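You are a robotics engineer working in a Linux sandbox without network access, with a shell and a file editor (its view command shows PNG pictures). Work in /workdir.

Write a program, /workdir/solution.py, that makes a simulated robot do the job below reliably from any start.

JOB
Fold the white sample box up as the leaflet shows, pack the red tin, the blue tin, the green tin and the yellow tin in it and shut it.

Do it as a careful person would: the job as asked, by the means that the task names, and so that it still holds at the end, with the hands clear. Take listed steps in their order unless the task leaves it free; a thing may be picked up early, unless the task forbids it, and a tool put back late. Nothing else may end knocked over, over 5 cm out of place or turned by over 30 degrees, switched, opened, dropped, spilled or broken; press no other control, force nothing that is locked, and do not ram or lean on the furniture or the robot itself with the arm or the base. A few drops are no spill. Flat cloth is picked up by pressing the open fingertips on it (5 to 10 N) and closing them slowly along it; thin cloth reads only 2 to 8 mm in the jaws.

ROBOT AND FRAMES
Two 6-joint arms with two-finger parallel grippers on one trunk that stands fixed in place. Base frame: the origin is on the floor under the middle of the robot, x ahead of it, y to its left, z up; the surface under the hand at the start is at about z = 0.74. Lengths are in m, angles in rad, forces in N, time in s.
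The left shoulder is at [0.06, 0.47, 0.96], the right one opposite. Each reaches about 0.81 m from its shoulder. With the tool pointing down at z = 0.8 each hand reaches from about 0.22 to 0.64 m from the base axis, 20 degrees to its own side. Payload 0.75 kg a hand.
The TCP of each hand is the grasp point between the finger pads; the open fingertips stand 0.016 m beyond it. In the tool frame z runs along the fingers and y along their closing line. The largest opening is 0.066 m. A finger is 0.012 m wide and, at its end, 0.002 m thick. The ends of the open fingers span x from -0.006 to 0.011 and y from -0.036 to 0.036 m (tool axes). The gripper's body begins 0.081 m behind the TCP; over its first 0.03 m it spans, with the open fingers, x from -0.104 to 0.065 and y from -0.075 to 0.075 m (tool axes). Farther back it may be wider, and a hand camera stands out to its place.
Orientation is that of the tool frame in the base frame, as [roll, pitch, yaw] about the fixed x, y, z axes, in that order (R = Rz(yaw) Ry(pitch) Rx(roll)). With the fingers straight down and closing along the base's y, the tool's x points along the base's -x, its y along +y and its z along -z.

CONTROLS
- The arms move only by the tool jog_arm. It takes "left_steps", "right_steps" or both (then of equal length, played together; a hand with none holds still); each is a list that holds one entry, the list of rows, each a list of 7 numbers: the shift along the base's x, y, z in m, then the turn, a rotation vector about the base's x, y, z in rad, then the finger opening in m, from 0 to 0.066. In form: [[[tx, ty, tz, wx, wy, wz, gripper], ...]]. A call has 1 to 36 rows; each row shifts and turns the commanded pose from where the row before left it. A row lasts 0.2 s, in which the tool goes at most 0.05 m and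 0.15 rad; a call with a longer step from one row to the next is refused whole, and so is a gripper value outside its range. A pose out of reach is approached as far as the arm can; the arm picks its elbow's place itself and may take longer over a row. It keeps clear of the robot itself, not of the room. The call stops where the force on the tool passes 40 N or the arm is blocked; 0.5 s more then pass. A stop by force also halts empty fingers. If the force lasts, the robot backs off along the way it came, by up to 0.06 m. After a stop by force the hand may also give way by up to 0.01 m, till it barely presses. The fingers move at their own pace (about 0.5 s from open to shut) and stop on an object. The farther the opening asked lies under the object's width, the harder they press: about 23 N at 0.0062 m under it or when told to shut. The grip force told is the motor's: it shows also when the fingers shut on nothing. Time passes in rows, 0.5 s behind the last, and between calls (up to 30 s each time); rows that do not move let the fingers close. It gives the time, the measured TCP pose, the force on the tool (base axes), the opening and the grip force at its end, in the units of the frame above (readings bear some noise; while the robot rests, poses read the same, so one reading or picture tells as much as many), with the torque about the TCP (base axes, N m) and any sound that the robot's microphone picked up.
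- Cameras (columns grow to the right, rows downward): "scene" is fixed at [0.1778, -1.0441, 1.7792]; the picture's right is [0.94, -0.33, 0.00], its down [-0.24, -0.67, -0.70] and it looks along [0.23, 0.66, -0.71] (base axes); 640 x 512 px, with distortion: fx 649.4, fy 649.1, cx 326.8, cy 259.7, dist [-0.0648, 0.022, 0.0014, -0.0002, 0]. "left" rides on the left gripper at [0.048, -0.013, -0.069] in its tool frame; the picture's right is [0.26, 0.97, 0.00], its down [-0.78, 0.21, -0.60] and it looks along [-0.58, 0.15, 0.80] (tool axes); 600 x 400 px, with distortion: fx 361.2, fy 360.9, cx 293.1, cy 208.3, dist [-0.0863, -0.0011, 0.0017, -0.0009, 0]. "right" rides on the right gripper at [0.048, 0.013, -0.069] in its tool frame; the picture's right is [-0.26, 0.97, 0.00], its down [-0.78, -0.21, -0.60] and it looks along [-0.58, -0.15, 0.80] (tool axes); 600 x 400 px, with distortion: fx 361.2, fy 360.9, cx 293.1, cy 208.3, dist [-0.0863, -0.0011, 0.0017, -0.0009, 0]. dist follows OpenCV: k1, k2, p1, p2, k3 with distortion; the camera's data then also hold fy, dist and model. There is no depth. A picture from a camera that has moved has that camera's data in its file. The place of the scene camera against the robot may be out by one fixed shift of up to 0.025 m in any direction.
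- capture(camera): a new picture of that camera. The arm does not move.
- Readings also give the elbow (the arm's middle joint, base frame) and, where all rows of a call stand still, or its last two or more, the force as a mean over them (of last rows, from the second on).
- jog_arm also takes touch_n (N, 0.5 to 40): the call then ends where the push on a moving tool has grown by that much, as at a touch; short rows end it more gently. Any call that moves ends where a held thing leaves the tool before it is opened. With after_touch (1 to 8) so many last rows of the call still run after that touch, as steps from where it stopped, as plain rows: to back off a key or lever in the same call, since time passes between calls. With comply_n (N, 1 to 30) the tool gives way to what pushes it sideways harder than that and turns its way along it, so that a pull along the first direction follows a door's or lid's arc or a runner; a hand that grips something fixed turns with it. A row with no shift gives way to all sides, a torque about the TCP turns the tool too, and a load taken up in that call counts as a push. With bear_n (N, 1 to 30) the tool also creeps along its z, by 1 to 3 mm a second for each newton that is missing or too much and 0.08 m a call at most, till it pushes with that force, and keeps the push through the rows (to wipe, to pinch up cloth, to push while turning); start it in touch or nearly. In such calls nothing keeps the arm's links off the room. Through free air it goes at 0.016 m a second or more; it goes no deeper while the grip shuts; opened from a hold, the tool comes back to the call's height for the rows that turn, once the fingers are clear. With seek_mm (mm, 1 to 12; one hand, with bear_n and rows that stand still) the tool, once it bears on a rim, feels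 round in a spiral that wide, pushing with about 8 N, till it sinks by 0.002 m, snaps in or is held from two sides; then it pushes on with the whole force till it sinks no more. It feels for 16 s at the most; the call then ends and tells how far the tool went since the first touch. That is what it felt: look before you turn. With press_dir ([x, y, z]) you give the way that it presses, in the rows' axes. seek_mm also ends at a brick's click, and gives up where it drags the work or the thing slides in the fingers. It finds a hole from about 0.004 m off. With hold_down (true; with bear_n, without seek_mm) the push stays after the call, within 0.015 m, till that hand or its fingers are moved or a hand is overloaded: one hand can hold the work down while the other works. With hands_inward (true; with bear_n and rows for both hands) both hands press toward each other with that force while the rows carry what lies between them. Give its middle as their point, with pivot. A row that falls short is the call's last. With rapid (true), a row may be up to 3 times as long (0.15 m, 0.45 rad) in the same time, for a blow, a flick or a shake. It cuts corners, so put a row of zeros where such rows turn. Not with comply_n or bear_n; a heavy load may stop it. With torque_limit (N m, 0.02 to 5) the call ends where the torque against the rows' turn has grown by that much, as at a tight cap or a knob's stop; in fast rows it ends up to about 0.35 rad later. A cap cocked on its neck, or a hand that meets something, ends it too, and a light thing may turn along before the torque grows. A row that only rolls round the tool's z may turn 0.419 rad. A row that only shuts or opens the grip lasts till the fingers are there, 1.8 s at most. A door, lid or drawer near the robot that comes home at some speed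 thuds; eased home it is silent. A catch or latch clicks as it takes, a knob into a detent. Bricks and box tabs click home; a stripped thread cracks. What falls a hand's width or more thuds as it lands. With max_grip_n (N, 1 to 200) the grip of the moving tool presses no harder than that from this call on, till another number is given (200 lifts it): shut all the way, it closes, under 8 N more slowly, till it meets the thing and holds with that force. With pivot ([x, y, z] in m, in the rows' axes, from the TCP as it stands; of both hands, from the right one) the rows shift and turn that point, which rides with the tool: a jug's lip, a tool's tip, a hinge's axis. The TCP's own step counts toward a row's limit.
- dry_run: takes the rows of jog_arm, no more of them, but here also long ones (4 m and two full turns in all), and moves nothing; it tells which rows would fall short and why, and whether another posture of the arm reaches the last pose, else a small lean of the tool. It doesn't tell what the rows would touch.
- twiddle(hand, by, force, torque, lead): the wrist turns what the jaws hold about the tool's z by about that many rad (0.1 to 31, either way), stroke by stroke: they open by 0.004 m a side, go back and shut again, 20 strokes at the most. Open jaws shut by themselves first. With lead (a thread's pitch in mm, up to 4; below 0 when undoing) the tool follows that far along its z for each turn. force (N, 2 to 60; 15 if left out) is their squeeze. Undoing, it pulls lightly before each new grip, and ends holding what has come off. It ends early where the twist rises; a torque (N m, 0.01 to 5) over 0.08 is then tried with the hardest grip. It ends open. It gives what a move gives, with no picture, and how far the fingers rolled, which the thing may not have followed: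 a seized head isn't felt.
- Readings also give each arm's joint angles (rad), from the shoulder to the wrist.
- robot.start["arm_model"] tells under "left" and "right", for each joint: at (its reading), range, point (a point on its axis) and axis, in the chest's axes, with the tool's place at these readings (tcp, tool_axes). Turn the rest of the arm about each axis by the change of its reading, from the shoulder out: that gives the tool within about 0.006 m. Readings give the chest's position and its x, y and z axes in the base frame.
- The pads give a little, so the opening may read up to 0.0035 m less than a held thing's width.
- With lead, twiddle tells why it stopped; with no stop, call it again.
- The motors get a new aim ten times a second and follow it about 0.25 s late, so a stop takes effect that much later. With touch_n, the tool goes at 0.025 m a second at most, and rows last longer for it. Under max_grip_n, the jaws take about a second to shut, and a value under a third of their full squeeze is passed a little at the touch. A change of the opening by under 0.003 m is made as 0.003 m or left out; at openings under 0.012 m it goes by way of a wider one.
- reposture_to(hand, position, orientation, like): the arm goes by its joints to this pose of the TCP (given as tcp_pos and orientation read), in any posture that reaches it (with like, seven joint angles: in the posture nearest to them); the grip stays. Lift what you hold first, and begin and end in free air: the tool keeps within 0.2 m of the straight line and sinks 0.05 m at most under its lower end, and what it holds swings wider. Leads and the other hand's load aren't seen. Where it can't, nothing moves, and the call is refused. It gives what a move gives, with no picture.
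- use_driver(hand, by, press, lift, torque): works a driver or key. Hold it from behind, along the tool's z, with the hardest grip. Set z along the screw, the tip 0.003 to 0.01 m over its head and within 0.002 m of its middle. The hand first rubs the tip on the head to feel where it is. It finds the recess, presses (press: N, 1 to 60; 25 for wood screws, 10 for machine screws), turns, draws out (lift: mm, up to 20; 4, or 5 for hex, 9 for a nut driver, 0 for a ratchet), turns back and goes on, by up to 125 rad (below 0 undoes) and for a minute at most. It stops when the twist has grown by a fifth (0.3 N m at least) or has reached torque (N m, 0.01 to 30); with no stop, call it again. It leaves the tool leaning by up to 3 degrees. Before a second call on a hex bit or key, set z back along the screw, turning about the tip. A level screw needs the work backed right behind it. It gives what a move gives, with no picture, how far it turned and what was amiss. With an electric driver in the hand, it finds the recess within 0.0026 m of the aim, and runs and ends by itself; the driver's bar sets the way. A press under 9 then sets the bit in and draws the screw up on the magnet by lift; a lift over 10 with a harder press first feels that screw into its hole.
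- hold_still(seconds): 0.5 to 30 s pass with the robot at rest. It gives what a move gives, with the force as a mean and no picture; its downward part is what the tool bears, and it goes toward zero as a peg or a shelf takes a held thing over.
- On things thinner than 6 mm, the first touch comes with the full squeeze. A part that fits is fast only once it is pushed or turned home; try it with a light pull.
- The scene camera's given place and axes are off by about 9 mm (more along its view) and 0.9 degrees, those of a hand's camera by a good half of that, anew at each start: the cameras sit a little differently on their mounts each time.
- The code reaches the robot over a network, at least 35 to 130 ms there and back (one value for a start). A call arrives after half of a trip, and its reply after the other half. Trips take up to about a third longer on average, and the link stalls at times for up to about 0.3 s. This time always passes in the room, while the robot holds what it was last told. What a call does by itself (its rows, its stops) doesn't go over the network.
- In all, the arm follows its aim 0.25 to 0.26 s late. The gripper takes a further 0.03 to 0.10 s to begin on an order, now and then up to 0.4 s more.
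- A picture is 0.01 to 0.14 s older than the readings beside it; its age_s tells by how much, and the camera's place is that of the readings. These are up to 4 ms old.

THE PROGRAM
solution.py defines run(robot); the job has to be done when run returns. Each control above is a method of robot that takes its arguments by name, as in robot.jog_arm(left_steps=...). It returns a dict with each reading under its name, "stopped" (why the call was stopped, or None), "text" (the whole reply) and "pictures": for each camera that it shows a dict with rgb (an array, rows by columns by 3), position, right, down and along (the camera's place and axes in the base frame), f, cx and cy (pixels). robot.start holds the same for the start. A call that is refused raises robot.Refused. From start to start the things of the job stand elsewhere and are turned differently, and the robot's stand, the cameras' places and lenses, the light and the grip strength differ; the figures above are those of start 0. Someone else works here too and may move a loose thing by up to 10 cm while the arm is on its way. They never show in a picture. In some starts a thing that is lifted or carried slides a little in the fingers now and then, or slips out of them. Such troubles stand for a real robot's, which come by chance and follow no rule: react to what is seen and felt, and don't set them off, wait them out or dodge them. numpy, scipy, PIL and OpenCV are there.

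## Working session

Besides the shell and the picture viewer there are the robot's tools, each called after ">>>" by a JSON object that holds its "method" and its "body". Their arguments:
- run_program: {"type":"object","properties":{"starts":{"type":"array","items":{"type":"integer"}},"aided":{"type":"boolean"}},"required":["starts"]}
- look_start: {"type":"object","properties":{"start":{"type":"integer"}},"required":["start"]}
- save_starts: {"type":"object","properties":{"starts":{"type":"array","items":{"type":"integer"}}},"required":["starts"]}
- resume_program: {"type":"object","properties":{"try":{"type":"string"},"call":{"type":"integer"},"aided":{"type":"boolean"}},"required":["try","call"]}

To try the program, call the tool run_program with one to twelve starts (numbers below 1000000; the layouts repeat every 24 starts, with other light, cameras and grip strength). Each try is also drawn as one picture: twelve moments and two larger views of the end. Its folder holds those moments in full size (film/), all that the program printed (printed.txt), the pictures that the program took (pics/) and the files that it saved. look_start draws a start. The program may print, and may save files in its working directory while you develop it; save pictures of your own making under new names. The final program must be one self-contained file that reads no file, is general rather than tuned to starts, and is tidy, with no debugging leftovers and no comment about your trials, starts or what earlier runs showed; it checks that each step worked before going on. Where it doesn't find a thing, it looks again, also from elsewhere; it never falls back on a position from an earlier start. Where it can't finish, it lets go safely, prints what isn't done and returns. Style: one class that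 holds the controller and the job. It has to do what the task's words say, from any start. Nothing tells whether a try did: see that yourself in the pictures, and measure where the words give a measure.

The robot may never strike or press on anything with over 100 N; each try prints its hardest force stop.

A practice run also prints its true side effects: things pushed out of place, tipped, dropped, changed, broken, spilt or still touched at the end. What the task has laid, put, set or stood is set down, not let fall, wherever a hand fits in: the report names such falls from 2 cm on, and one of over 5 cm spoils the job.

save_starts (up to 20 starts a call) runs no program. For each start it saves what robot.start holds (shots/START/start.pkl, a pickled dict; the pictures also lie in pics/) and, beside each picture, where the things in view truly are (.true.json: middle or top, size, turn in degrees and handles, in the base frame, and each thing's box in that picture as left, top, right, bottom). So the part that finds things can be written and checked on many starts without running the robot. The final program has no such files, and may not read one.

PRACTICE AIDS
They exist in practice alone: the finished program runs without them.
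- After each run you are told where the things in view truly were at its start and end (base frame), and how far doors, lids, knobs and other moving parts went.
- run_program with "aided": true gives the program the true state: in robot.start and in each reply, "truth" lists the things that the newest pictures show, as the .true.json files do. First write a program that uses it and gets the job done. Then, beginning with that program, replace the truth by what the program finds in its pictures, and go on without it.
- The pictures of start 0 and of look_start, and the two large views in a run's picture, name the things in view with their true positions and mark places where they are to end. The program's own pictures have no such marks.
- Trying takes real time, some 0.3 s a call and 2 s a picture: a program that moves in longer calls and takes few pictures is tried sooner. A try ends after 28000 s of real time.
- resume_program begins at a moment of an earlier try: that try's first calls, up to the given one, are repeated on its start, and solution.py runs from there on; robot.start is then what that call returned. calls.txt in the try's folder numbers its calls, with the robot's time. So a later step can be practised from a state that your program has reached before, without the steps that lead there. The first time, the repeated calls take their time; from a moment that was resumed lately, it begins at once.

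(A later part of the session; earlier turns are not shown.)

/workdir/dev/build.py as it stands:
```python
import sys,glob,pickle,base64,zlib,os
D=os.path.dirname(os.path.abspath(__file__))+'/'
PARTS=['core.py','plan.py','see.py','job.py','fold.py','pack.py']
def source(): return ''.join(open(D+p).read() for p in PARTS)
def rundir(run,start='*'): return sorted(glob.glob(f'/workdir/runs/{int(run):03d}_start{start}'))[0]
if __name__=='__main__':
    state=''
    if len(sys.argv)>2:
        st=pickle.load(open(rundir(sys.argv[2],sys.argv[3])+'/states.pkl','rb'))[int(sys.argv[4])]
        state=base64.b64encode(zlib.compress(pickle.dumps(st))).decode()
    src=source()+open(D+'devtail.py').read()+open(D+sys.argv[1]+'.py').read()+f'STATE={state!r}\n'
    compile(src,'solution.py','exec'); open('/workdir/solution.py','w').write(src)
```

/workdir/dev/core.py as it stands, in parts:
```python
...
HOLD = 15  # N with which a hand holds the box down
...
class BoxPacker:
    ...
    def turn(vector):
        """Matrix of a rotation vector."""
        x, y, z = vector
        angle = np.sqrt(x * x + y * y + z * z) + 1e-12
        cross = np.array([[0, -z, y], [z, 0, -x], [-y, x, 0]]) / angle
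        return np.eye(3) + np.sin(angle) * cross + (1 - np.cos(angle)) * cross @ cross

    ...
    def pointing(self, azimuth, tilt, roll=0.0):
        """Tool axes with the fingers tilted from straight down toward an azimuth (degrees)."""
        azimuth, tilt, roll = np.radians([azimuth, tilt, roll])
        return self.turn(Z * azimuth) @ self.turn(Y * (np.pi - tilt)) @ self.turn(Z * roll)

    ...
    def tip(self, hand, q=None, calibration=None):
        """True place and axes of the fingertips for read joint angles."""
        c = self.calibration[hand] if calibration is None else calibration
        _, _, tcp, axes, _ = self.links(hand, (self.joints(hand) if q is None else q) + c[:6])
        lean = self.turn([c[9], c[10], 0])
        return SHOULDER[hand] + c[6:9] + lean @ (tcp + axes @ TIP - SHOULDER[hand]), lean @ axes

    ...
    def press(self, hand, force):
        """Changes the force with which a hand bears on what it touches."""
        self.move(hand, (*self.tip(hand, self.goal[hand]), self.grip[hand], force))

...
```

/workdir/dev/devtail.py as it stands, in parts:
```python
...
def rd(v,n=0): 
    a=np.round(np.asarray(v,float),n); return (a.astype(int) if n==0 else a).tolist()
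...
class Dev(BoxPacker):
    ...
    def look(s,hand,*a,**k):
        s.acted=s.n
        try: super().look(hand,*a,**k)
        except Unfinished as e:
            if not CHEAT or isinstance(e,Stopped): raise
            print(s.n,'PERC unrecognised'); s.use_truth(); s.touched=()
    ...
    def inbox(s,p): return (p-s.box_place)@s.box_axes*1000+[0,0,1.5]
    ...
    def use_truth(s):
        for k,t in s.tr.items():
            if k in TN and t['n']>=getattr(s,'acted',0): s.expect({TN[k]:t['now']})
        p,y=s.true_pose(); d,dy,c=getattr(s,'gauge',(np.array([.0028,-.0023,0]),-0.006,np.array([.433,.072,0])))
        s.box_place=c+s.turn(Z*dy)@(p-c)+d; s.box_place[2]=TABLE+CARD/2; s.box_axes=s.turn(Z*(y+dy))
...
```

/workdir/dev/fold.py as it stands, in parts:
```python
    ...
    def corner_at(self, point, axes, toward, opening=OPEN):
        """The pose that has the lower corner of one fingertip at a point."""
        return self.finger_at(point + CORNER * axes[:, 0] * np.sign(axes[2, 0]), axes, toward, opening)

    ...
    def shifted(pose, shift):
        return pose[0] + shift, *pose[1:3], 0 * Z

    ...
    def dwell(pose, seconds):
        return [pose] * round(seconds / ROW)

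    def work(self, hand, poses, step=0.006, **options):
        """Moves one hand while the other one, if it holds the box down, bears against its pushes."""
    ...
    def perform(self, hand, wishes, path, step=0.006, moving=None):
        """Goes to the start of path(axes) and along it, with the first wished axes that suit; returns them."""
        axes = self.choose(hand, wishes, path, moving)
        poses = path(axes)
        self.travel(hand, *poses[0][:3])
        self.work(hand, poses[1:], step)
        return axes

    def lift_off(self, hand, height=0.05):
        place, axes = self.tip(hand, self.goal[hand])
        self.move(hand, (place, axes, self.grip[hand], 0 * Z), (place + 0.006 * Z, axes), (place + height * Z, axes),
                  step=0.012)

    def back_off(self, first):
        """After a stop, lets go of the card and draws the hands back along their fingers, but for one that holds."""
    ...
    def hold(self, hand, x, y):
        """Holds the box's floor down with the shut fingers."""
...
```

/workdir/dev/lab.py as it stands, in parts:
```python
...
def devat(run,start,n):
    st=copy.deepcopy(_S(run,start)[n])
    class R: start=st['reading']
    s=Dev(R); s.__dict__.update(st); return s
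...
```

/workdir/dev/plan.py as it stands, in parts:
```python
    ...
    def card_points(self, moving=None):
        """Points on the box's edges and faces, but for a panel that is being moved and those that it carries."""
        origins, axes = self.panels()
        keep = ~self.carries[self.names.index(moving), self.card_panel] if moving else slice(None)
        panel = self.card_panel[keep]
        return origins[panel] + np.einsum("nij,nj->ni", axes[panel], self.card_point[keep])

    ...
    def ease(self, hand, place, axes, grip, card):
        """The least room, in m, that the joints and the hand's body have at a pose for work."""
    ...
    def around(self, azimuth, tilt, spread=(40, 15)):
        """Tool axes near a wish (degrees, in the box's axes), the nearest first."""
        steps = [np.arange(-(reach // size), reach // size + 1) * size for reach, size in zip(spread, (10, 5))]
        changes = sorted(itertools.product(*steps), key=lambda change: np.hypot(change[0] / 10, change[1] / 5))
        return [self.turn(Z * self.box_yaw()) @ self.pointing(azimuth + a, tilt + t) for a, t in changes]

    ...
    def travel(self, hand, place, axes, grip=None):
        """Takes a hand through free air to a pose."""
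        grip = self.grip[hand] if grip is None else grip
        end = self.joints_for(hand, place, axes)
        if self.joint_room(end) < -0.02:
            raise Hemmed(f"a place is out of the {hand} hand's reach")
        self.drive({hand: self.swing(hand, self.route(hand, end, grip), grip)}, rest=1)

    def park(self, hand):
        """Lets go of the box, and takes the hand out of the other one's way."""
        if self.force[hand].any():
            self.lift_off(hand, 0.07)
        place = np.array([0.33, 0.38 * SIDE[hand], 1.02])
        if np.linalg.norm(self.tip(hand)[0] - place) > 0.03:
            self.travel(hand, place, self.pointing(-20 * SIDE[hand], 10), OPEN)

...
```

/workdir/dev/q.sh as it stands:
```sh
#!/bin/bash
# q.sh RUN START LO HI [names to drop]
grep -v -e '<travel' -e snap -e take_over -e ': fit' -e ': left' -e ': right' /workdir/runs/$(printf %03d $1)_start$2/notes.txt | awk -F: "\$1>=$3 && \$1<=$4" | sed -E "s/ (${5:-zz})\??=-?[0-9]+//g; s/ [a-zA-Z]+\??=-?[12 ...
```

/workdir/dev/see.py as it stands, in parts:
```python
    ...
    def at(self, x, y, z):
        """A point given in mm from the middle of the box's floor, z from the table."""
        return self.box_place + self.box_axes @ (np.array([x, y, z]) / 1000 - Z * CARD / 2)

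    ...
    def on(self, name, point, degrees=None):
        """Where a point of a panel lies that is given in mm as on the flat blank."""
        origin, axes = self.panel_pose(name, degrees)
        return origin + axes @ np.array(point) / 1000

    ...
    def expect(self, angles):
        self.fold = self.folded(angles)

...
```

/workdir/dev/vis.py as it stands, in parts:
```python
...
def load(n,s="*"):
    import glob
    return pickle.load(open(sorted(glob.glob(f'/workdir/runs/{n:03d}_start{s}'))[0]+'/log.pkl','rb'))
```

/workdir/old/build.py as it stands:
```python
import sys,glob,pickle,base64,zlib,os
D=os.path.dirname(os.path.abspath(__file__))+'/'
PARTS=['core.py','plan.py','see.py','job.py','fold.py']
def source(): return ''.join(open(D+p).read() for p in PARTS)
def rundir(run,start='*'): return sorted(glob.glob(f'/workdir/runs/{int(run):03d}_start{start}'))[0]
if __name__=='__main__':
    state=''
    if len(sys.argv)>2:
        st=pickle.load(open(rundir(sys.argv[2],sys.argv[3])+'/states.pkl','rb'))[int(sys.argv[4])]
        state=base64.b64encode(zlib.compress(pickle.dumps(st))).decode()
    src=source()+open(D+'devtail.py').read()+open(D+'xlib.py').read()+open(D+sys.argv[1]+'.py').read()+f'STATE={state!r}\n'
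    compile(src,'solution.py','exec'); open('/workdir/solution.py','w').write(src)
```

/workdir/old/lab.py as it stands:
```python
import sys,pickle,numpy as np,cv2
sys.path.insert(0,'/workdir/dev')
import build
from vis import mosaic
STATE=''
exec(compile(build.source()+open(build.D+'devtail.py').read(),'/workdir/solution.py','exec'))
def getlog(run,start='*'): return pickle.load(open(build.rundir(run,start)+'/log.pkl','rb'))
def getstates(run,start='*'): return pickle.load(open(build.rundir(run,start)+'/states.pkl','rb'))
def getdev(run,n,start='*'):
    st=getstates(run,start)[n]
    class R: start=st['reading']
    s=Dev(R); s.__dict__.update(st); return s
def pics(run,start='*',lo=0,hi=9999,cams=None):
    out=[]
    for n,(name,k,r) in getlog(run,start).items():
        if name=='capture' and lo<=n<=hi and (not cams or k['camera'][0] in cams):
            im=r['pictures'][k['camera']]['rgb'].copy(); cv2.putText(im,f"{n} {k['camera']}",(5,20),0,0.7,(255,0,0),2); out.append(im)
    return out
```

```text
truly, at the end (base frame, m): white sample box middle [0.389, 0.001, 0.741], turned 0.0 degrees; white sample box inside top [0.389, 0.002, 0.743], turned 0.0 degrees; green cloth middle [0.51, -0.414, 0.758], its own corners [[0.488, -0.306, 0.741], [0.493, -0.423, 0.745], [0.501, -0.579, 0.741], [0.6, -0.346, 0.741]], 38% lying open; folded blue t-shirt middle [0.537, 0.522, 0.769], turned -89.0 degrees; folded blue t-shirt middle [0.542, 0.527, 0.749], turned -91.0 degrees; tin carrier middle [0.506, -0.219, 0.743], turned -93.0 degrees; white sample box wall top middle [0.389, -0.078, 0.781], turned to 80.3 degrees (shut 90.0, open 0.0); white sample box back wall middle [0.388, 0.083, 0.761], turned to 87.0 degrees (shut 90.0, open 0.0); white sample box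 front wall middle [0.39, -0.081, 0.761], turned to 89.3 degrees (shut 90.0, open 0.0); white sample box inner wall middle [0.389, -0.074, 0.763], turned to 98.5 degrees (shut 90.0, open 0.0); white sample box lid flap middle [0.389, -0.07, 0.759], turned to 84.3 degrees (shut 90.0, open 0.0)
truly, parts that move: white sample box left side turns from 90 (shut) to 0 (open) degrees: 0 at the start, 0 to 159.8 on the way, 90 at the end; white sample box left front ear turns from 90 (shut) to 0 (open) degrees: 0 at the start, -72 to 148.3 on the way, 89.5 at the end; white sample box front wall turns from 90 (shut) to 0 (open) degrees: -0 at the start, -0.1 to 90.7 on the way, 89.3 at the end; white sample box left back ear turns from 90 (shut) to 0 (open) degrees: 0 at the start, -76.3 to 149.5 on the way, 89.3 at the end; white sample box wall top turns from 90 (shut) to 0 (open) degrees: -0 at the start, -0 to 97.7 on the way, 80.3 at the end; white sample box back wall turns from 90 (shut) to 0 (open) degrees: -0 at the start, -0.2 to 90.7 on the way, 87 at the end; white sample box inner wall turns from 90 (shut) to 0 (open) degrees: 0 at the start, 0 to 101.5 on the way, 98.5 at the end; white sample box right front ear turns from 90 (shut) to 0 (open) degrees: 0 at the start, -65.4 to 148.4 on the way, 89.5 at the end
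116 STOP row 14 (right hand): the force on the tool passed
126 STOP row 14 (right hand): the force on the tool passed
135 STOP row 14 (right hand): the force on the tool passed
297 heard click, click
 0@0 1@32 2@38 3@106 4@152 5@163 6@188 7@205 8@224 9@234 10@252 11@262 12@305 13@349 14@372 15@393 16@405 17@408 18@426 19@443 20@461 21@479 22@503
504  box [389, 1, 741] y0 t0 sL?=90 feL=90 front=89 beL=89 rim=80 back=87 inner=98 feR?=90 sR?=90 wL?=92 flap?=84 lid?=95 beR?=89 wR?=99
== end @504 t=1812

start 68: the program ran to its end; ended at 1769 s after 531 calls; force stops 1, the hardest at 40 N; side effects: none; picture: runs/058_start68/film.png
truly, at the start (base frame, m): white sample box middle [0.436, -0.022, 0.742], turned -23.0 degrees; red tin middle [0.296, -0.266, 0.754], turned -96.0 degrees; white sample box inside top [0.436, -0.02, 0.744], turned -23.0 degrees; blue tin middle [0.374, -0.258, 0.754], turned -87.0 degrees; green tin middle [0.451, -0.25, 0.754], turned -78.0 degrees; yellow tin middle [0.529, -0.242, 0.754], turned -69.0 degrees; white sample box left side middle [0.333, 0.022, 0.742], turned to 0.1 degrees (shut 90.0, open 0.0); white sample box left back ear middle [0.373, 0.114, 0.742], turned to -0.0 degrees (shut 90.0, open 0.0); green cloth middle [0.46, -0.464, 0.758], its own corners [[0.438, -0.356, 0.741], [0.443, -0.473, 0.745], [0.451, -0.629, 0.741], [0.55, -0.396, 0.741]], 38% lying open; white sample box back wall middle [0.475, 0.071, 0.742], turned to -0.2 degrees (shut 90.0, open 0.0); white sample box left front ear middle [0.293, -0.073, 0.742], turned to 0.1 degrees (shut 90.0, open 0.0); white sample box front wall middle [0.396, -0.115, 0.742], turned to -0.0 degrees (shut 90.0, open 0.0); white sample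 box left lid wing middle [0.421, 0.202, 0.742], turned to 0.0 degrees (shut 90.0, open 0.0); white sample box wall top middle [0.387, -0.136, 0.742], turned to -0.0 degrees (shut 90.0, open 0.0); tin carrier middle [0.413, -0.254, 0.743], turned -84.0 degrees; white sample box inner wall middle [0.378, -0.157, 0.742], turned to -0.0 degrees (shut 90.0, open 0.0)
truly, at the end (base frame, m): white sample box inside top [0.396, -0.005, 0.743], turned 0.0 degrees; green cloth middle [0.46, -0.464, 0.758], its own corners [[0.438, -0.356, 0.741], [0.443, -0.473, 0.745], [0.451, -0.629, 0.741], [0.55, -0.396, 0.741]], 38% lying open; folded blue t-shirt middle [0.487, 0.473, 0.769], turned -89.0 degrees; tin carrier middle [0.413, -0.254, 0.743], turned -84.0 degrees; folded blue t-shirt middle [0.492, 0.477, 0.749], turned -91.0 degrees; white sample box wall top middle [0.395, -0.086, 0.781], turned to 80.2 degrees (shut 90.0, open 0.0); white sample box front wall middle [0.395, -0.089, 0.761], turned to 89.3 degrees (shut 90.0, open 0.0); white sample box inner wall middle [0.395, -0.082, 0.763], turned to 98.6 degrees (shut 90.0, open 0.0); white sample box back wall middle [0.396, 0.075, 0.761], turned to 86.9 degrees (shut 90.0, open 0.0); white sample box lid flap middle [0.395, -0.077, 0.76], turned to 84.3 degrees (shut 90.0, open 0.0)
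truly, parts that move: white sample box left side turns from 90 (shut) to 0 (open) degrees: 0.1 at the start, 0.1 to 160.2 on the way, 90 at the end; white sample box left back ear turns from 90 (shut) to 0 (open) degrees: -0 at the start, -77.3 to 149.4 on the way, 89.3 at the end; white sample box back wall turns from 90 (shut) to 0 (open) degrees: -0.2 at the start, -0.3 to 90.7 on the way, 86.9 at the end; white sample box left front ear turns from 90 (shut) to 0 (open) degrees: 0.1 at the start, -77.4 to 147.4 on the way, 89.5 at the end; white sample box front wall turns from 90 (shut) to 0 (open) degrees: -0 at the start, -0.1 to 90.5 on the way, 89.3 at the end; white sample box left lid wing turns from 90 (shut) to 0 (open) degrees: 0 at the start, 0 to 172 on the way, 93.3 at the end; white sample box wall top turns from 90 (shut) to 0 (open) degrees: -0 at the start, -0 to 97.5 on the way, 80.2 at the end; white sample box inner wall turns from 90 (shut) to 0 (open) degrees: -0 at the start, -0 to 107 on the way, 98.6 at the end
83 STOP row 4 (left hand): the force on the tool passed i
343 heard click, click
 0@0 1@35 2@37 3@175 4@191 5@201 6@226 7@243 8@262 9@272 10@291 11@301 12@350 13@387 14@405 15@422 16@433 17@436 18@454 19@471 20@489 21@506 22@530
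531  box [396, -7, 741] y0 t0 sL?=90 beL=89 back=87 feL=90 front=89 wL?=93 rim=80 inner=99 lid?=95 flap?=84 beR?=89 sR?=90 feR?=90 wR?=95
== end @531 t=1769

start 69: the program ran to its end; ended at 1611 s after 479 calls; force stops 3, the hardest at 40 N; side effects: none; picture: runs/058_start69/film.png
truly, at the start (base frame, m): white sample box middle [0.393, -0.001, 0.741], turned 13.0 degrees; red tin middle [0.358, -0.239, 0.754], turned -113.0 degrees; white sample box inside top [0.393, 0.001, 0.743], turned 13.0 degrees; blue tin middle [0.434, -0.253, 0.754], turned -104.0 degrees; green tin middle [0.511, -0.267, 0.754], turned -95.0 degrees; yellow tin middle [0.588, -0.282, 0.754], turned -86.0 degrees; white sample box left side middle [0.285, -0.027, 0.741], turned to 0.0 degrees (shut 90.0, open 0.0); white sample box back wall middle [0.37, 0.098, 0.741], turned to -0.0 degrees (shut 90.0, open 0.0); white sample box front wall middle [0.417, -0.099, 0.741], turned to -0.0 degrees (shut 90.0, open 0.0); white sample box left front ear middle [0.309, -0.126, 0.741], turned to -0.0 degrees (shut 90.0, open 0.0); white sample box wall top middle [0.422, -0.121, 0.741], turned to -0.0 degrees (shut 90.0, open 0.0); white sample box right side middle [0.502, 0.025, 0.741], turned to 0.0 degrees (shut 90.0, open 0.0); white sample box inner wall middle [0.428, -0.143, 0.741], turned to -0.0 degrees (shut 90.0, open 0.0); white sample box right back ear middle [0.478, 0.123, 0.741], turned to 0.0 degrees (shut 90.0, open 0.0); white sample box lid middle [0.347, 0.191, 0.741], turned to -0.0 degrees (shut 90.0, open 0.0); white sample box right front ear middle [0.525, -0.074, 0.741], turned to 0.0 degrees (shut 90.0, open 0.0)
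truly, at the end (base frame, m): white sample box inside top [0.412, -0.005, 0.743], turned 1.0 degrees; folded blue t-shirt middle [0.486, 0.473, 0.769], turned -89.0 degrees; green cloth middle [0.46, -0.464, 0.758], its own corners [[0.438, -0.356, 0.741], [0.443, -0.473, 0.745], [0.451, -0.629, 0.741], [0.55, -0.395, 0.741]], 38% lying open; folded blue t-shirt middle [0.492, 0.477, 0.749], turned -91.0 degrees; tin carrier middle [0.472, -0.261, 0.743], turned -101.0 degrees; white sample box wall top middle [0.413, -0.085, 0.781], turned to 80.4 degrees (shut 90.0, open 0.0); white sample box front wall middle [0.413, -0.088, 0.761], turned to 89.3 degrees (shut 90.0, open 0.0); white sample box inner wall middle [0.413, -0.081, 0.763], turned to 98.4 degrees (shut 90.0, open 0.0); white sample box back wall middle [0.411, 0.076, 0.761], turned to 87.0 degrees (shut 90.0, open 0.0); white sample box lid flap middle [0.413, -0.077, 0.759], turned to 84.0 degrees (shut 90.0, open 0.0)
truly, parts that move: white sample box left side turns from 90 (shut) to 0 (open) degrees: 0 at the start, 0 to 160 on the way, 90.1 at the end; white sample box back wall turns from 90 (shut) to 0 (open) degrees: -0 at the start, -0 to 90.7 on the way, 87 at the end; white sample box front wall turns from 90 (shut) to 0 (open) degrees: -0 at the start, -0 to 90.8 on the way, 89.3 at the end; white sample box left front ear turns from 90 (shut) to 0 (open) degrees: -0 at the start, -76.8 to 148.4 on the way, 89.5 at the end; white sample box wall top turns from 90 (shut) to 0 (open) degrees: -0 at the start, -0 to 97.9 on the way, 80.4 at the end; white sample box right side turns from 90 (shut) to 0 (open) degrees: 0 at the start, 0 to 158.2 on the way, 90 at the end; white sample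 box inner wall turns from 90 (shut) to 0 (open) degrees: -0 at the start, -0 to 109.8 on the way, 98.4 at the end; white sample box right back ear turns from 90 (shut) to 0 (open) degrees: 0 at the start, -70.9 to 148.2 on the way, 89.3 at the end
104 STOP row 14 (right hand): the force on the tool passed
113 STOP row 16 (right hand): the force on the tool passed
122 STOP row 15 (right hand): the force on the tool passed
289 heard click, click
 0@0 1@33 2@35 3@94 4@137 5@155 6@180 7@197 8@216 9@226 10@245 11@255 12@296 13@331 14@349 15@369 16@379 17@382 18@401 19@418 20@436 21@454 22@478
479  box [412, -6, 741] y1 t0 sL?=90 back=87 front=89 feL=90 rim=80 sR?=90 inner=98 beR?=89 lid?=95 feR?=90 flap=84 wR?=99 wL?=98 beL?=89
== end @479 t=1611

start 70: the program ran to its end; ended at 1104 s after 338 calls; force stops 0; side effects: sample box is still touched; picture: runs/058_start70/film.png
truly, at the start (base frame, m): white sample box middle [0.439, 0.02, 0.745], turned -29.0 degrees; red tin middle [0.296, -0.242, 0.754], turned -108.0 degrees; white sample box inside top [0.44, 0.021, 0.746], turned -29.0 degrees; blue tin middle [0.373, -0.25, 0.754], turned -99.0 degrees; green tin middle [0.451, -0.258, 0.754], turned -90.0 degrees; yellow tin middle [0.529, -0.267, 0.754], turned -81.0 degrees; white sample box left side middle [0.341, 0.073, 0.743], turned to 0.1 degrees (shut 90.0, open 0.0); white sample box left front ear middle [0.292, -0.017, 0.742], turned to 0.4 degrees (shut 90.0, open 0.0); white sample box front wall middle [0.39, -0.069, 0.744], turned to 0.1 degrees (shut 90.0, open 0.0); white sample box left back ear middle [0.39, 0.161, 0.744], turned to -0.0 degrees (shut 90.0, open 0.0); white sample box wall top middle [0.379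, -0.089, 0.743], turned to 0.0 degrees (shut 90.0, open 0.0); white sample box back wall middle [0.488, 0.109, 0.746], turned to -1.2 degrees (shut 90.0, open 0.0); white sample box inner wall middle [0.369, -0.109, 0.743], turned to 0.0 degrees (shut 90.0, open 0.0); white sample box right side middle [0.536, -0.034, 0.747], turned to 1.0 degrees (shut 90.0, open 0.0); white sample box right front ear middle [0.487, -0.123, 0.746], turned to -0.0 degrees (shut 90.0, open 0.0); white sample box left lid wing middle [0.446, 0.244, 0.742], turned to 0.2 degrees (shut 90.0, open 0.0)
truly, at the end (base frame, m): white sample box middle [0.396, -0.008, 0.741], turned -1.0 degrees; red tin middle [0.296, -0.242, 0.754], turned -108.0 degrees; white sample box inside top [0.396, -0.006, 0.743], turned -1.0 degrees; blue tin middle [0.373, -0.25, 0.754], turned -99.0 degrees; green tin middle [0.451, -0.258, 0.754], turned -90.0 degrees; yellow tin middle [0.529, -0.267, 0.754], turned -81.0 degrees; white sample box inner wall middle [0.394, -0.083, 0.763], turned to 98.6 degrees (shut 90.0, open 0.0); white sample box back wall middle [0.397, 0.092, 0.748], turned to 18.7 degrees (shut 90.0, open 0.0); white sample box right side middle [0.487, -0.01, 0.761], turned to 90.0 degrees (shut 90.0, open 0.0); white sample box wall top middle [0.394, -0.087, 0.781], turned to 80.2 degrees (shut 90.0, open 0.0); white sample box left side middle [0.304, -0.006, 0.761], turned to 90.0 degrees (shut 90.0, open 0.0); white sample box front wall middle [0.394, -0.09, 0.761], turned to 89.3 degrees (shut 90.0, open 0.0); white sample box right back ear middle [0.466, 0.071, 0.761], turned to 85.0 degrees (shut 90.0, open 0.0); white sample box left back ear middle [0.328, 0.073, 0.761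], turned to 84.7 degrees (shut 90.0, open 0.0); white sample box lid middle [0.399, 0.181, 0.783], turned to 3.6 degrees (shut 90.0, open 0.0); white sample box right lid wing middle [0.501, 0.182, 0.784], turned to 0.0 degrees (shut 90.0, open 0.0)
truly, parts that move: white sample box left side turns from 90 (shut) to 0 (open) degrees: 0.1 at the start, 0.1 to 159.1 on the way, 90 at the end; white sample box left front ear turns from 90 (shut) to 0 (open) degrees: 0.4 at the start, -74.1 to 148.1 on the way, 89.5 at the end; white sample box front wall turns from 90 (shut) to 0 (open) degrees: 0.1 at the start, -0.1 to 90.7 on the way, 89.3 at the end; white sample box left back ear turns from 90 (shut) to 0 (open) degrees: -0 at the start, -74.1 to 148.9 on the way, 84.7 at the end; white sample box wall top turns from 90 (shut) to 0 (open) degrees: 0 at the start, -0.1 to 82.2 on the way, 80.2 at the end; white sample box back wall turns from 90 (shut) to 0 (open) degrees: -1.2 at the start, -1.4 to 59.2 on the way, 18.7 at the end; white sample box inner wall turns from 90 (shut) to 0 (open) degrees: 0 at the start, 0 to 110.6 on the way, 98.6 at the end; white sample box right side turns from 90 (shut) to 0 (open) degrees: 1 at the start, 0.2 to 157.9 on the way, 90 at the end
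287 heard click, click
294 PERC d[1, 1] 0.0 *front=77/89 *inner=200/268
  why (joints, room, card, arm): [119, 30, 41, 85, 31, 0, -15, 199, 22] at [27, 27, 27, 1, 24, 24, 1, 6, 27]
  why (joints, room, card, arm): [120, 29, 38, 86, 31, 108, -15, 199, 22] at [27, 27, 27, 1, 24, 1, 1, 6, 27]
326 LETGO the left hand has no room for its work ['achieve', 'pull_lid', 'perform', 'choose']
  why (joints, room, card, arm): [119, 31, 41, 85, 31, 1, -16, 199, 21] at [27, 27, 27, 1, 24, 24, 1, 6, 27]
  why (joints, room, card, arm): [120, 29, 39, 85, 31, 107, -16, 199, 21] at [27, 27, 27, 1, 24, 1, 1, 6, 27]
 of the above exception, another exception occurred:

Traceback (most recent call last): 2002, in run 2007, in exp 1998, in job 1867, in do 1582, in fold_back 1256, in achieve 1555, in pull_lid 1096, in perform 1952, in choose 417, in choose
<run_path>.Hemmed: the left hand has no room for its work

 0@0 1@33 2@35 3@121 4@137 5@148 6@175 7@192 8@211 9@221 10@246 11@256 12@306
338  box [396, -8, 741] y-1 t0 sL=90 feL=90 front=89 beL=85 rim=80 back=19 inner=99 sR=90 feR=90 flap?=1 lid?=4 beR=85
== end @338 t=1104
```

```bash
cd /workdir/dev; ./q.sh 58 52 93 185 | grep -v refit | cut -c1-135; for s in 49 51 52 53 54 56 57 59 65 68 69 70; do python3 - $s <<'E'
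import sys,pickle,numpy as np,re
d=f'/workdir/runs/058_start{sys.argv[1]}/'; S=pickle.load(open(d+'states.pkl','rb')); out=[]
for tag in('pull_lid','push_back'):
    n=[int(l.split(':')[0]) for l in open(d+'notes.txt') if l.strip().endswith(tag)]
    if n: out.append(np.degrees(S[n[0]]['fold'][10:12]).round())
print(sys.argv[1],*out,end='; ')
E
done
```

```text
93: calib True 19
93: gauge (array([-0.004 ,  0.0011, -0.0005]), np.float64(-0.002261348453537653), array([0.3962, 0.006 , 0.742 ]))
93: STEP 3 lift_side('right',) 202 19
98: l[0, -36, 5] e[0, -1, 3] g0 F18 box [397, 5, 741] y0  <hold
99: l[0, -37, 5] e[0, -2, 3] g0 F30 box [397, 5, 741] y0  <hold
103: l[3, -35, 5] e[3, -4, 3] g0 F22 r[93, -48, 20] e[-24, -4, -17] g66 F15 box [395, 3, 741] y-1 sR=19 <pry_side
104: l[5, -35, 5] e[5, -3, 3] g0 F20 r[61, -34, 17] e[-56, 10, -20] g66 F26 box [397, 3, 741] y-1 sR=6 <pry_side
105: l[5, -35, 5] e[5, -3, 3] g0 F18 r[117, -44, 38] e[0, 0, 1] g66 F26 box [397, 3, 741] y-1 sR=6 <pry_side
111: l[7, -34, 5] e[6, -3, 3] g0 F22 r[91, -45, 22] e[-26, -1, -14] g66 F32 box [395, 4, 741] y-2 sR=31 <pry_side
112: l[7, -34, 5] e[6, -3, 3] g0 F22 r[76, -40, 29] e[-41, 4, -8] g66 F24 box [395, 4, 741] y-2 sR=61 <pry_side
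113: l[6, -34, 5] e[6, -3, 3] g0 F18 r[118, -44, 38] e[1, 0, 2] g66 F26 box [395, 4, 741] y-2 sR=36 <pry_side
117: STEP 4 lift_side('left',) 321 29
121: l[7, -34, 5] e[4, -3, 3] g0 F22 r[-95, -48, 16] e[22, -3, -21] g66 F20 box [395, 4, 741] y-1 sL=14 sR=36 <pry_side
122: l[5, -34, 5] e[2, -3, 3] g0 F25 r[-69, -53, 32] e[48, -8, -6] g66 F9 box [394, 3, 741] y-1 sR=36 <pry_side
123: l[5, -35, 5] e[2, -3, 3] g0 F22 r[-118, -45, 35] e[0, 0, -3] g66 F16 box [393, 3, 741] y-1 sR=36 <pry_side
129: l[6, -35, 5] e[2, -4, 3] g0 F21 r[-95, -48, 16] e[22, -4, -21] g66 F19 box [394, 3, 741] y-1 sL=14 sR=36 <pry_side
130: l[5, -35, 5] e[1, -4, 3] g0 F23 r[-66, -54, 32] e[51, -10, -5] g66 F9 box [394, 3, 741] y-1 sR=36 <pry_side
131: l[4, -35, 5] e[0, -4, 3] g0 F21 r[-118, -46, 35] e[-1, -2, -3] g66 F15 box [392, 3, 741] y-1 sR=36 <pry_side
137: l[4, -34, 5] e[-1, -4, 3] g0 F25 r[-78, -55, 22] e[39, -10, -16] g66 F7 box [394, 2, 741] y0 sR=36 <pry_side
138: l[4, -34, 5] e[-1, -4, 3] g0 F24 r[-64, -55, 32] e[54, -11, -6] g66 F8 box [394, 2, 741] y0 sR=36 <pry_side
139: l[3, -34, 5] e[-1, -4, 3] g0 F24 r[-118, -45, 36] e[-1, 0, -1] g66 F15 box [393, 2, 741] y0 sR=36 <pry_side
145: l[2, -34, 5] e[-1, -4, 3] g0 F23 r[-69, -56, 27] e[48, -11, -11] g66 F10 box [397, 2, 741] y1 sR=36 <pry_side
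146: l[2, -34, 5] e[-2, -4, 3] g0 F22 r[-60, -57, 34] e[57, -12, -4] g66 F8 box [397, 2, 741] y1 sR=36 <pry_side
147: l[2, -35, 5] e[-2, -5, 3] g0 F22 r[-118, -45, 37] e[-1, 0, -1] g66 F15 box [397, 2, 741] y1 sR=36 <pry_side
153: l[-2, -33, 5] e[-2, -4, 3] g0 F25 r[-65, -58, 28] e[52, -14, -10] g66 F8 box [399, 2, 741] y2 sR=36 <pry_side
154: l[-2, -33, 5] e[-2, -4, 3] g0 F23 r[-56, -60, 34] e[62, -15, -4] g66 F8 box [399, 2, 741] y2 sR=36 <pry_side
155: l[-2, -33, 5] e[-2, -4, 3] g0 F25 r[-118, -45, 35] e[-1, 0, -3] g66 F15 box [399, 2, 741] y2 sR=36 <pry_side
161: l[-5, -33, 5] e[-1, -4, 3] g0 F24 r[-58, -57, 32] e[59, -13, -6] g66 F9 box [405, 2, 741] y4 sR=36 <pry_side
162: l[-5, -33, 5] e[-1, -4, 3] g0 F23 r[-52, -62, 35] e[65, -17, -3] g66 F9 box [405, 2, 741] y4 sR=36 <pry_side
163: l[-5, -33, 5] e[-1, -4, 3] g0 F24 r[-117, -45, 36] e[0, -1, -2] g66 F15 box [405, 2, 741] y4 sR=36 <pry_side
169: l[-14, -30, 69] e[-4, 0, -3] g0 F8 box [405, 3, 742] y4 sR=36 <lift_off
174: l[-1, -36, 5] e[-1, -1, 3] g0 F17 box [405, 2, 742] y4 sR=36 <hold
175: l[-1, -37, 4] e[-1, -2, 2] g0 F30 box [405, 2, 741] y4 sR=36 <hold
179: l[-1, -35, 5] e[0, -3, 3] g0 F22 r[-95, -49, 14] e[22, -4, -23] g66 F17 box [406, 0, 741] y4 sL=13 sR=36 <pry_side
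180: l[-1, -35, 5] e[-1, -3, 3] g0 F24 r[-92, -48, 23] e[25, -3, -15] g66 F17 box [407, 1, 741] y4 sL=26 sR=36 <pry_side
181: l[0, -36, 5] e[0, -4, 3] g0 F25 r[-118, -46, 36] e[0, -1, -2] g66 F16 box [408, 0, 741] y4 sL=12 sR=36 <pry_side
185: STEP 5 fold_side('right',) 752 62
49 [ 5. 35.] [26. 39.]; 51 [ 4. 35.] [23. 42.]; 52 [ 4. 35.] [23. 41.]; 53 [ 4. 35.] [26. 39.]; 54 [ 5. 34.] [28. 37.]; 56 [ 5. 35.] [27. 38.]; 57 [ 2. 37.] [29. 36.]; 59 [ 5. 35.] [26. 39.]; 65 [ 2. 37.] [25. 41.]; 68 [ 2. 37.] [30. 35.]; 69 [ 5. 35.] [27. 39.]; 70; 
```

```bash
cd /workdir/dev; cat > xb.py <<'E'
def exp(s):
    global CHEAT,MAXSTOP; CHEAT=True; MAXSTOP=8
    hand,name,sign='right','side left',-1
    s.expect({name:0}); s.hold('left',-112,-22); s.look(hand,(name,))
    for lean,tilt,flip,N,down in [(6,40,0,11,4),(6,40,1,11,4),(0,40,0,11,4),(-6,40,0,11,4),(15,40,0,11,4),(30,35,0,11,4),(6,20,0,11,4),(6,50,0,11,4),(6,40,0,7,4),(6,40,0,14,4),(6,40,0,11,9),(0,20,0,11,4),(6,40,0,11,4)]:
        s.acted=0; s.use_truth(); inward=-sign*s.box_axes[:,0]
        axes=s.turn(s.box_axes[:,1]*np.radians(lean*sign))@s.around(90,tilt,(0,0))[0]
        if flip: axes=axes*[-1,-1,1]
        def pose(depth,push=0,lift=0): return *s.corner_at(s.on(name,(sign*(130.8-depth),-48,-1.5),0),axes,inward),s.box_axes@[-sign*push,0,lift]
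        def corner():
            p,a=s.tip(hand); return s.inbox(p-(s.corner_at(0*Z,a,inward)[0]))
        e=s.ease(hand,*pose(0)[:3],s.card_points())
        if e<0: print(lean,tilt,flip,'no room',round(e,3)); continue
        try:
            s.travel(hand,*s.shifted(pose(-6),0.025*Z)[:3])
            s.work(hand,[*s.dwell(pose(-6),.6),pose(-4,0,-3),*s.dwell(pose(1,N,-down),1.2)],0.003); s.use_truth(); c0=corner(); H=[]
            for T in (1,3,4.5,6,7.5,9,10.5,12,14,16):
                s.work(hand,[pose(1,N,T)]*2,0.003); c=corner()
                if c[0]>c0[0]+6: break
                H.append(round(float(c[2]-c0[2]),1))
            print(lean,tilt,flip,N,down,rd(c0,1),'slip at',T,H,round(s.tr['left side']['now'],1))
            s.work(hand,[s.shifted(pose(0),0.02*Z)])
        except Unfinished as e: print(lean,tilt,flip,e); s.back_off(hand)
E
python3 build.py xb 58 52 119
```

```text
(no output)
```

>>> {"method": "resume_program", "body": {"try": "058_start52", "call": 119, "aided": true}}

```text
start 52: the program ran to its end; ended at 369 s after 20 calls; force stops 0; side effects: sample box left side is still touched; picture: runs/059_start52/film.png
truly, at the start (base frame, m): white sample box middle [0.351, 0.042, 0.741], turned -1.0 degrees; red tin middle [0.317, -0.244, 0.754], turned -99.0 degrees; white sample box inside top [0.351, 0.044, 0.743], turned -1.0 degrees; blue tin middle [0.395, -0.24, 0.754], turned -90.0 degrees; green tin middle [0.473, -0.236, 0.754], turned -81.0 degrees; yellow tin middle [0.551, -0.231, 0.754], turned -72.0 degrees; green cloth middle [0.46, -0.414, 0.758], its own corners [[0.438, -0.306, 0.741], [0.443, -0.423, 0.745], [0.451, -0.579, 0.741], [0.55, -0.345, 0.741]], 38% lying open; tin carrier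 middle [0.434, -0.238, 0.743], turned -87.0 degrees; white sample box left side middle [0.24, 0.044, 0.741], turned to 0.0 degrees (shut 90.0, open 0.0); white sample box inner wall middle [0.348, -0.104, 0.741], turned to -0.0 degrees (shut 90.0, open 0.0); white sample box left front ear middle [0.238, -0.058, 0.741], turned to 0.0 degrees (shut 90.0, open 0.0); white sample box front wall middle [0.349, -0.059, 0.741], turned to -0.0 degrees (shut 90.0, open 0.0); white sample box left back ear middle [0.242, 0.145, 0.741], turned to 0.0 degrees (shut 90.0, open 0.0); white sample box wall top middle [0.348, -0.082, 0.741], turned to -0.0 degrees (shut 90.0, open 0.0); white sample box back wall middle [0.353, 0.144, 0.741], turned to -0.0 degrees (shut 90.0, open 0.0); white sample box right front ear middle [0.46, -0.062, 0.741], turned to -0.0 degrees (shut 90.0, open 0.0)
truly, at the end (base frame, m): white sample box middle [0.397, 0.007, 0.742], turned 0.0 degrees; red tin middle [0.317, -0.244, 0.754], turned -99.0 degrees; white sample box inside top [0.397, 0.009, 0.743], turned 0.0 degrees; blue tin middle [0.395, -0.24, 0.754], turned -90.0 degrees; green tin middle [0.473, -0.236, 0.754], turned -81.0 degrees; yellow tin middle [0.551, -0.231, 0.754], turned -72.0 degrees; white sample box left side middle [0.286, 0.007, 0.741], turned to -0.0 degrees (shut 90.0, open 0.0); white sample box left front ear middle [0.286, -0.096, 0.742], turned to 0.3 degrees (shut 90.0, open 0.0); white sample box front wall middle [0.397, -0.094, 0.742], turned to 0.0 degrees (shut 90.0, open 0.0); white sample box left back ear middle [0.286, 0.107, 0.742], turned to 0.3 degrees (shut 90.0, open 0.0); white sample box wall top middle [0.397, -0.117, 0.742], turned to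 -0.0 degrees (shut 90.0, open 0.0); white sample box inner wall middle [0.397, -0.139, 0.742], turned to 0.0 degrees (shut 90.0, open 0.0); white sample box back wall middle [0.397, 0.108, 0.742], turned to -0.0 degrees (shut 90.0, open 0.0); white sample box right front ear middle [0.504, -0.095, 0.753], turned to 0.0 degrees (shut 90.0, open 0.0); white sample box left lid wing middle [0.295, 0.207, 0.742], turned to 0.0 degrees (shut 90.0, open 0.0); white sample box right side middle [0.504, 0.007, 0.753], turned to 35.7 degrees (shut 90.0, open 0.0)
truly, parts that move: white sample box left side turns from 90 (shut) to 0 (open) degrees: 0 at the start, 0 to 0 on the way, -0 at the end; white sample box inner wall turns from 90 (shut) to 0 (open) degrees: -0 at the start, -0 to -0 on the way, 0 at the end; white sample box left front ear turns from 90 (shut) to 0 (open) degrees: 0 at the start, 0 to 0.3 on the way, 0.3 at the end; white sample box front wall turns from 90 (shut) to 0 (open) degrees: -0 at the start, -0 to 0.1 on the way, 0 at the end; white sample box left back ear turns from 90 (shut) to 0 (open) degrees: 0 at the start, 0 to 0.3 on the way, 0.3 at the end; white sample box wall top turns from 90 (shut) to 0 (open) degrees: -0 at the start, -0 to -0 on the way, -0 at the end; white sample box back wall turns from 90 (shut) to 0 (open) degrees: -0 at the start, -0 to -0 on the way, -0 at the end; white sample box right front ear turns from 90 (shut) to 0 (open) degrees: -0 at the start, -0 to -0 on the way, 0 at the end
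resume differs 0.0005000000000000004
6 40 0 no room -0.02
6 40 1 11 4 [-129.8, -47.8, 0.5] slip at 10.5 [0.1, 0.6, 1.0, 0.8, 1.0, 1.0] -0.0
0 40 0 no room -0.019
-6 40 0 no room -0.017
15 40 0 no room -0.012
30 35 0 no room -0.007
6 20 0 no room -0.023
6 50 0 no room -0.002
6 40 0 no room -0.02
6 40 0 no room -0.02
6 40 0 no room -0.02
0 20 0 no room -0.021
6 40 0 no room -0.02
 0@0 1@32 2@34 3@93 4@117
139  box [397, 7, 742] y0 t0 sR=36
== end @139 t=369
```

```bash
cd /workdir/dev; sed -i 's/if flip: axes/if not flip: axes/; s/(6,40,1,11,4),//' xb.py; python3 build.py xb 58 52 119
```

```text
(no output)
```

>>> {"method": "resume_program", "body": {"try": "058_start52", "call": 119, "aided": true}}

```text
start 52: the program ran to its end; ended at 344 s after 9 calls; force stops 0; side effects: sample box left side is still touched; picture: runs/060_start52/film.png
truly, at the start (base frame, m): white sample box middle [0.351, 0.042, 0.741], turned -1.0 degrees; red tin middle [0.317, -0.244, 0.754], turned -99.0 degrees; white sample box inside top [0.351, 0.044, 0.743], turned -1.0 degrees; blue tin middle [0.395, -0.24, 0.754], turned -90.0 degrees; green tin middle [0.473, -0.236, 0.754], turned -81.0 degrees; yellow tin middle [0.551, -0.231, 0.754], turned -72.0 degrees; green cloth middle [0.46, -0.414, 0.758], its own corners [[0.438, -0.306, 0.741], [0.443, -0.423, 0.745], [0.451, -0.579, 0.741], [0.55, -0.345, 0.741]], 38% lying open; tin carrier middle [0.434, -0.238, 0.743], turned -87.0 degrees; white sample box left side middle [0.24, 0.044, 0.741], turned to 0.0 degrees (shut 90.0, open 0.0); white sample box inner wall middle [0.348, -0.104, 0.741], turned to -0.0 degrees (shut 90.0, open 0.0); white sample box left front ear middle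 [0.238, -0.058, 0.741], turned to 0.0 degrees (shut 90.0, open 0.0); white sample box front wall middle [0.349, -0.059, 0.741], turned to -0.0 degrees (shut 90.0, open 0.0); white sample box left back ear middle [0.242, 0.145, 0.741], turned to 0.0 degrees (shut 90.0, open 0.0); white sample box wall top middle [0.348, -0.082, 0.741], turned to -0.0 degrees (shut 90.0, open 0.0); white sample box back wall middle [0.353, 0.144, 0.741], turned to -0.0 degrees (shut 90.0, open 0.0); white sample box right front ear middle [0.46, -0.062, 0.741], turned to -0.0 degrees (shut 90.0, open 0.0)
truly, at the end (base frame, m): white sample box middle [0.395, 0.004, 0.742], turned -1.0 degrees; red tin middle [0.317, -0.244, 0.754], turned -99.0 degrees; white sample box inside top [0.395, 0.006, 0.743], turned -1.0 degrees; blue tin middle [0.395, -0.24, 0.754], turned -90.0 degrees; green tin middle [0.473, -0.236, 0.754], turned -81.0 degrees; yellow tin middle [0.551, -0.231, 0.754], turned -72.0 degrees; white sample box left side middle [0.284, 0.007, 0.741], turned to -0.0 degrees (shut 90.0, open 0.0); white sample box left front ear middle [0.281, -0.095, 0.742], turned to 0.0 degrees (shut 90.0, open 0.0); white sample box left back ear middle [0.286, 0.108, 0.742], turned to 0.0 degrees (shut 90.0, open 0.0); white sample box front wall middle [0.392, -0.097, 0.742], turned to 0.1 degrees (shut 90.0, open 0.0); white sample box wall top middle [0.391, -0.12, 0.742], turned to -0.0 degrees (shut 90.0, open 0.0); white sample box back wall middle [0.397, 0.105, 0.742], turned to -0.0 degrees (shut 90.0, open 0.0); white sample box inner wall middle [0.391, -0.142, 0.742], turned to 0.0 degrees (shut 90.0, open 0.0); white sample box left lid wing middle [0.298, 0.207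, 0.742], turned to 0.0 degrees (shut 90.0, open 0.0); white sample box right side middle [0.502, 0.001, 0.753], turned to 35.7 degrees (shut 90.0, open 0.0); white sample box right front ear middle [0.499, -0.101, 0.753], turned to 0.0 degrees (shut 90.0, open 0.0)
truly, parts that move: white sample box left side turns from 90 (shut) to 0 (open) degrees: 0 at the start, 0 to 0 on the way, -0 at the end; white sample box inner wall turns from 90 (shut) to 0 (open) degrees: -0 at the start, -0 to -0 on the way, 0 at the end; white sample box left front ear turns from 90 (shut) to 0 (open) degrees: 0 at the start, 0 to 0 on the way, 0 at the end; white sample box front wall turns from 90 (shut) to 0 (open) degrees: -0 at the start, -0 to 0.1 on the way, 0.1 at the end; white sample box left back ear turns from 90 (shut) to 0 (open) degrees: 0 at the start, 0 to 0 on the way, 0 at the end; white sample box wall top turns from 90 (shut) to 0 (open) degrees: -0 at the start, -0 to -0 on the way, -0 at the end; white sample box back wall turns from 90 (shut) to 0 (open) degrees: -0 at the start, -0 to -0 on the way, -0 at the end; white sample box right front ear turns from 90 (shut) to 0 (open) degrees: -0 at the start, -0 to -0 on the way, 0 at the end
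6 40 0 no free way for the right hand
0 40 0 no free way for the right hand
-6 40 0 no room -0.004
15 40 0 a place is out of the right hand's reach
30 35 0 no room -0.01
6 20 0 no room -0.016
6 50 0 no room -0.022
6 40 0 no free way for the right hand
6 40 0 no free way for the right hand
6 40 0 no free way for the right hand
0 20 0 no room -0.014
6 40 0 no free way for the right hand
 0@0 1@32 2@34 3@93 4@117
128  box [395, 4, 742] y-1 t0 sR=36
== end @128 t=344
```

```bash
cd /workdir/dev; python3 - <<'E'
t=open('xb.py').read()
t=t.replace("s.hold('left',-112,-22); s.look(hand,(name,))","""s.park('right'); s.lift_off('left',0.07); place=s.at(-112,-5,2)
    s.perform('left',s.around(-90,55,(0,0)),lambda axes:[(place+h*Z,axes,0) for h in (.06,.006,.002,0)],0.01); s.press('left',-HOLD*Z)""")
t=t.replace("[(6,40,0,11,4),","[(6,40,0,11,4),(6,40,1,11,4),")
t=t.replace("if not flip: axes=axes*[-1,-1,1]","if flip: axes=axes*[-1,-1,1]")
t=t.replace("(0,20,0,11,4),(6,40,0,11,4)]","(0,20,0,11,4),(15,40,1,11,4),(0,40,1,11,4),(6,40,0,11,4)]")
open('xb.py','w').write(t)
from lab import *
for st,n in(('52',121),('52',103),('52',179)):
    s=devat(58,st,n); print(rd(s.box_axes.T@s.tip('right')[1],2))
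print(rd(s.pointing(90,40),2))
E
python3 build.py xb 58 52 119; python3 fake.py 2>&1 | cut -c1-60
```

```text
[[0.07, -1.0, 0.06], [-0.66, 0.0, 0.75], [-0.75, -0.1, -0.65]]
[[-0.05, -0.99, -0.1], [-0.87, -0.0, 0.49], [-0.49, 0.11, -0.87]]
[[0.07, -0.99, 0.08], [-0.72, 0.01, 0.69], [-0.69, -0.1, -0.72]]
[[-0.0, -1.0, 0.0], [-0.77, 0.0, 0.64], [-0.64, 0.0, -0.77]]
   !! joint room right [ 1.0019  0.5148  2.054   1.7495  0.2
6 40 0 11 4 [-129.8, -48.0, 0.0] slip at 16 [0.0, 0.0, 0.0, 
   !! room right 0.0024 139 [-97, -44, 6]
   !! room right 0.0024 140 [-97, -44, 6]
   !! room right 0.0024 141 [-97, -44, 6]
   !! room right 0.0024 142 [-97, -44, 6]
   !! room right 0.0024 143 [-97, -44, 6]
   !! room right 0.0024 144 [-97, -44, 6]
   !! room right 0.0024 145 [-97, -44, 6]
   !! room right 0.0024 146 [-97, -44, 6]
   !! room right 0.0024 147 [-97, -44, 6]
   !! room right 0.0024 148 [-97, -44, 6]
   !! room right 0.0024 149 [-97, -44, 6]
6 40 1 11 4 [-129.8, -48.0, 0.0] slip at 16 [0.0, 0.0, 0.0, 
0 40 0 11 4 [-129.8, -48.0, 0.0] slip at 16 [0.0, 0.0, 0.0, 
-6 40 0 11 4 [-129.8, -48.0, 0.0] slip at 16 [0.0, 0.0, 0.0,
15 40 0 no room -0.019
30 35 0 no room -0.011
6 20 0 no room -0.017
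6 50 0 11 4 [-129.8, -48.0, 0.0] slip at 16 [0.0, 0.0, 0.0, 
   !! joint room right [ 1.0019  0.5148  2.054   1.7495  0.2
6 40 0 7 4 [-129.8, -48.0, 0.0] slip at 16 [0.0, 0.0, 0.0, 0
   !! joint room right [ 1.0019  0.5148  2.054   1.7495  0.2
6 40 0 14 4 [-129.8, -48.0, 0.0] slip at 16 [0.0, 0.0, 0.0, 
   !! joint room right [ 1.0019  0.5148  2.054   1.7495  0.2
6 40 0 11 9 [-129.8, -48.0, 0.0] slip at 16 [0.0, 0.0, 0.0, 
0 20 0 no room -0.016
15 40 1 a place is out of the right hand's reach
   !! room right 0.0015 231 [-97, -44, 3]
   !! room right 0.0015 232 [-97, -44, 3]
   !! room right 0.0015 233 [-97, -44, 3]
   !! room right 0.0015 234 [-97, -44, 3]
   !! room right 0.0015 235 [-97, -44, 3]
   !! room right 0.0015 236 [-97, -44, 3]
   !! room right 0.0015 237 [-97, -44, 3]
   !! room right 0.0015 238 [-97, -44, 3]
   !! room right 0.0015 239 [-97, -44, 3]
   !! room right 0.0015 240 [-97, -44, 3]
   !! room right 0.0015 241 [-97, -44, 3]
0 40 1 11 4 [-129.8, -48.0, 0.0] slip at 16 [0.0, 0.0, 0.0, 
   !! joint room right [ 1.0019  0.5148  2.054   1.7495  0.2
   !! joint room right [ 1.0019  0.5148  2.054   1.7495  0.2
6 40 0 11 4 [-129.8, -48.0, 0.0] slip at 16 [0.0, 0.0, 0.0, 
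==  0@0 1@32 2@34 3@93 4@117 257 230
```

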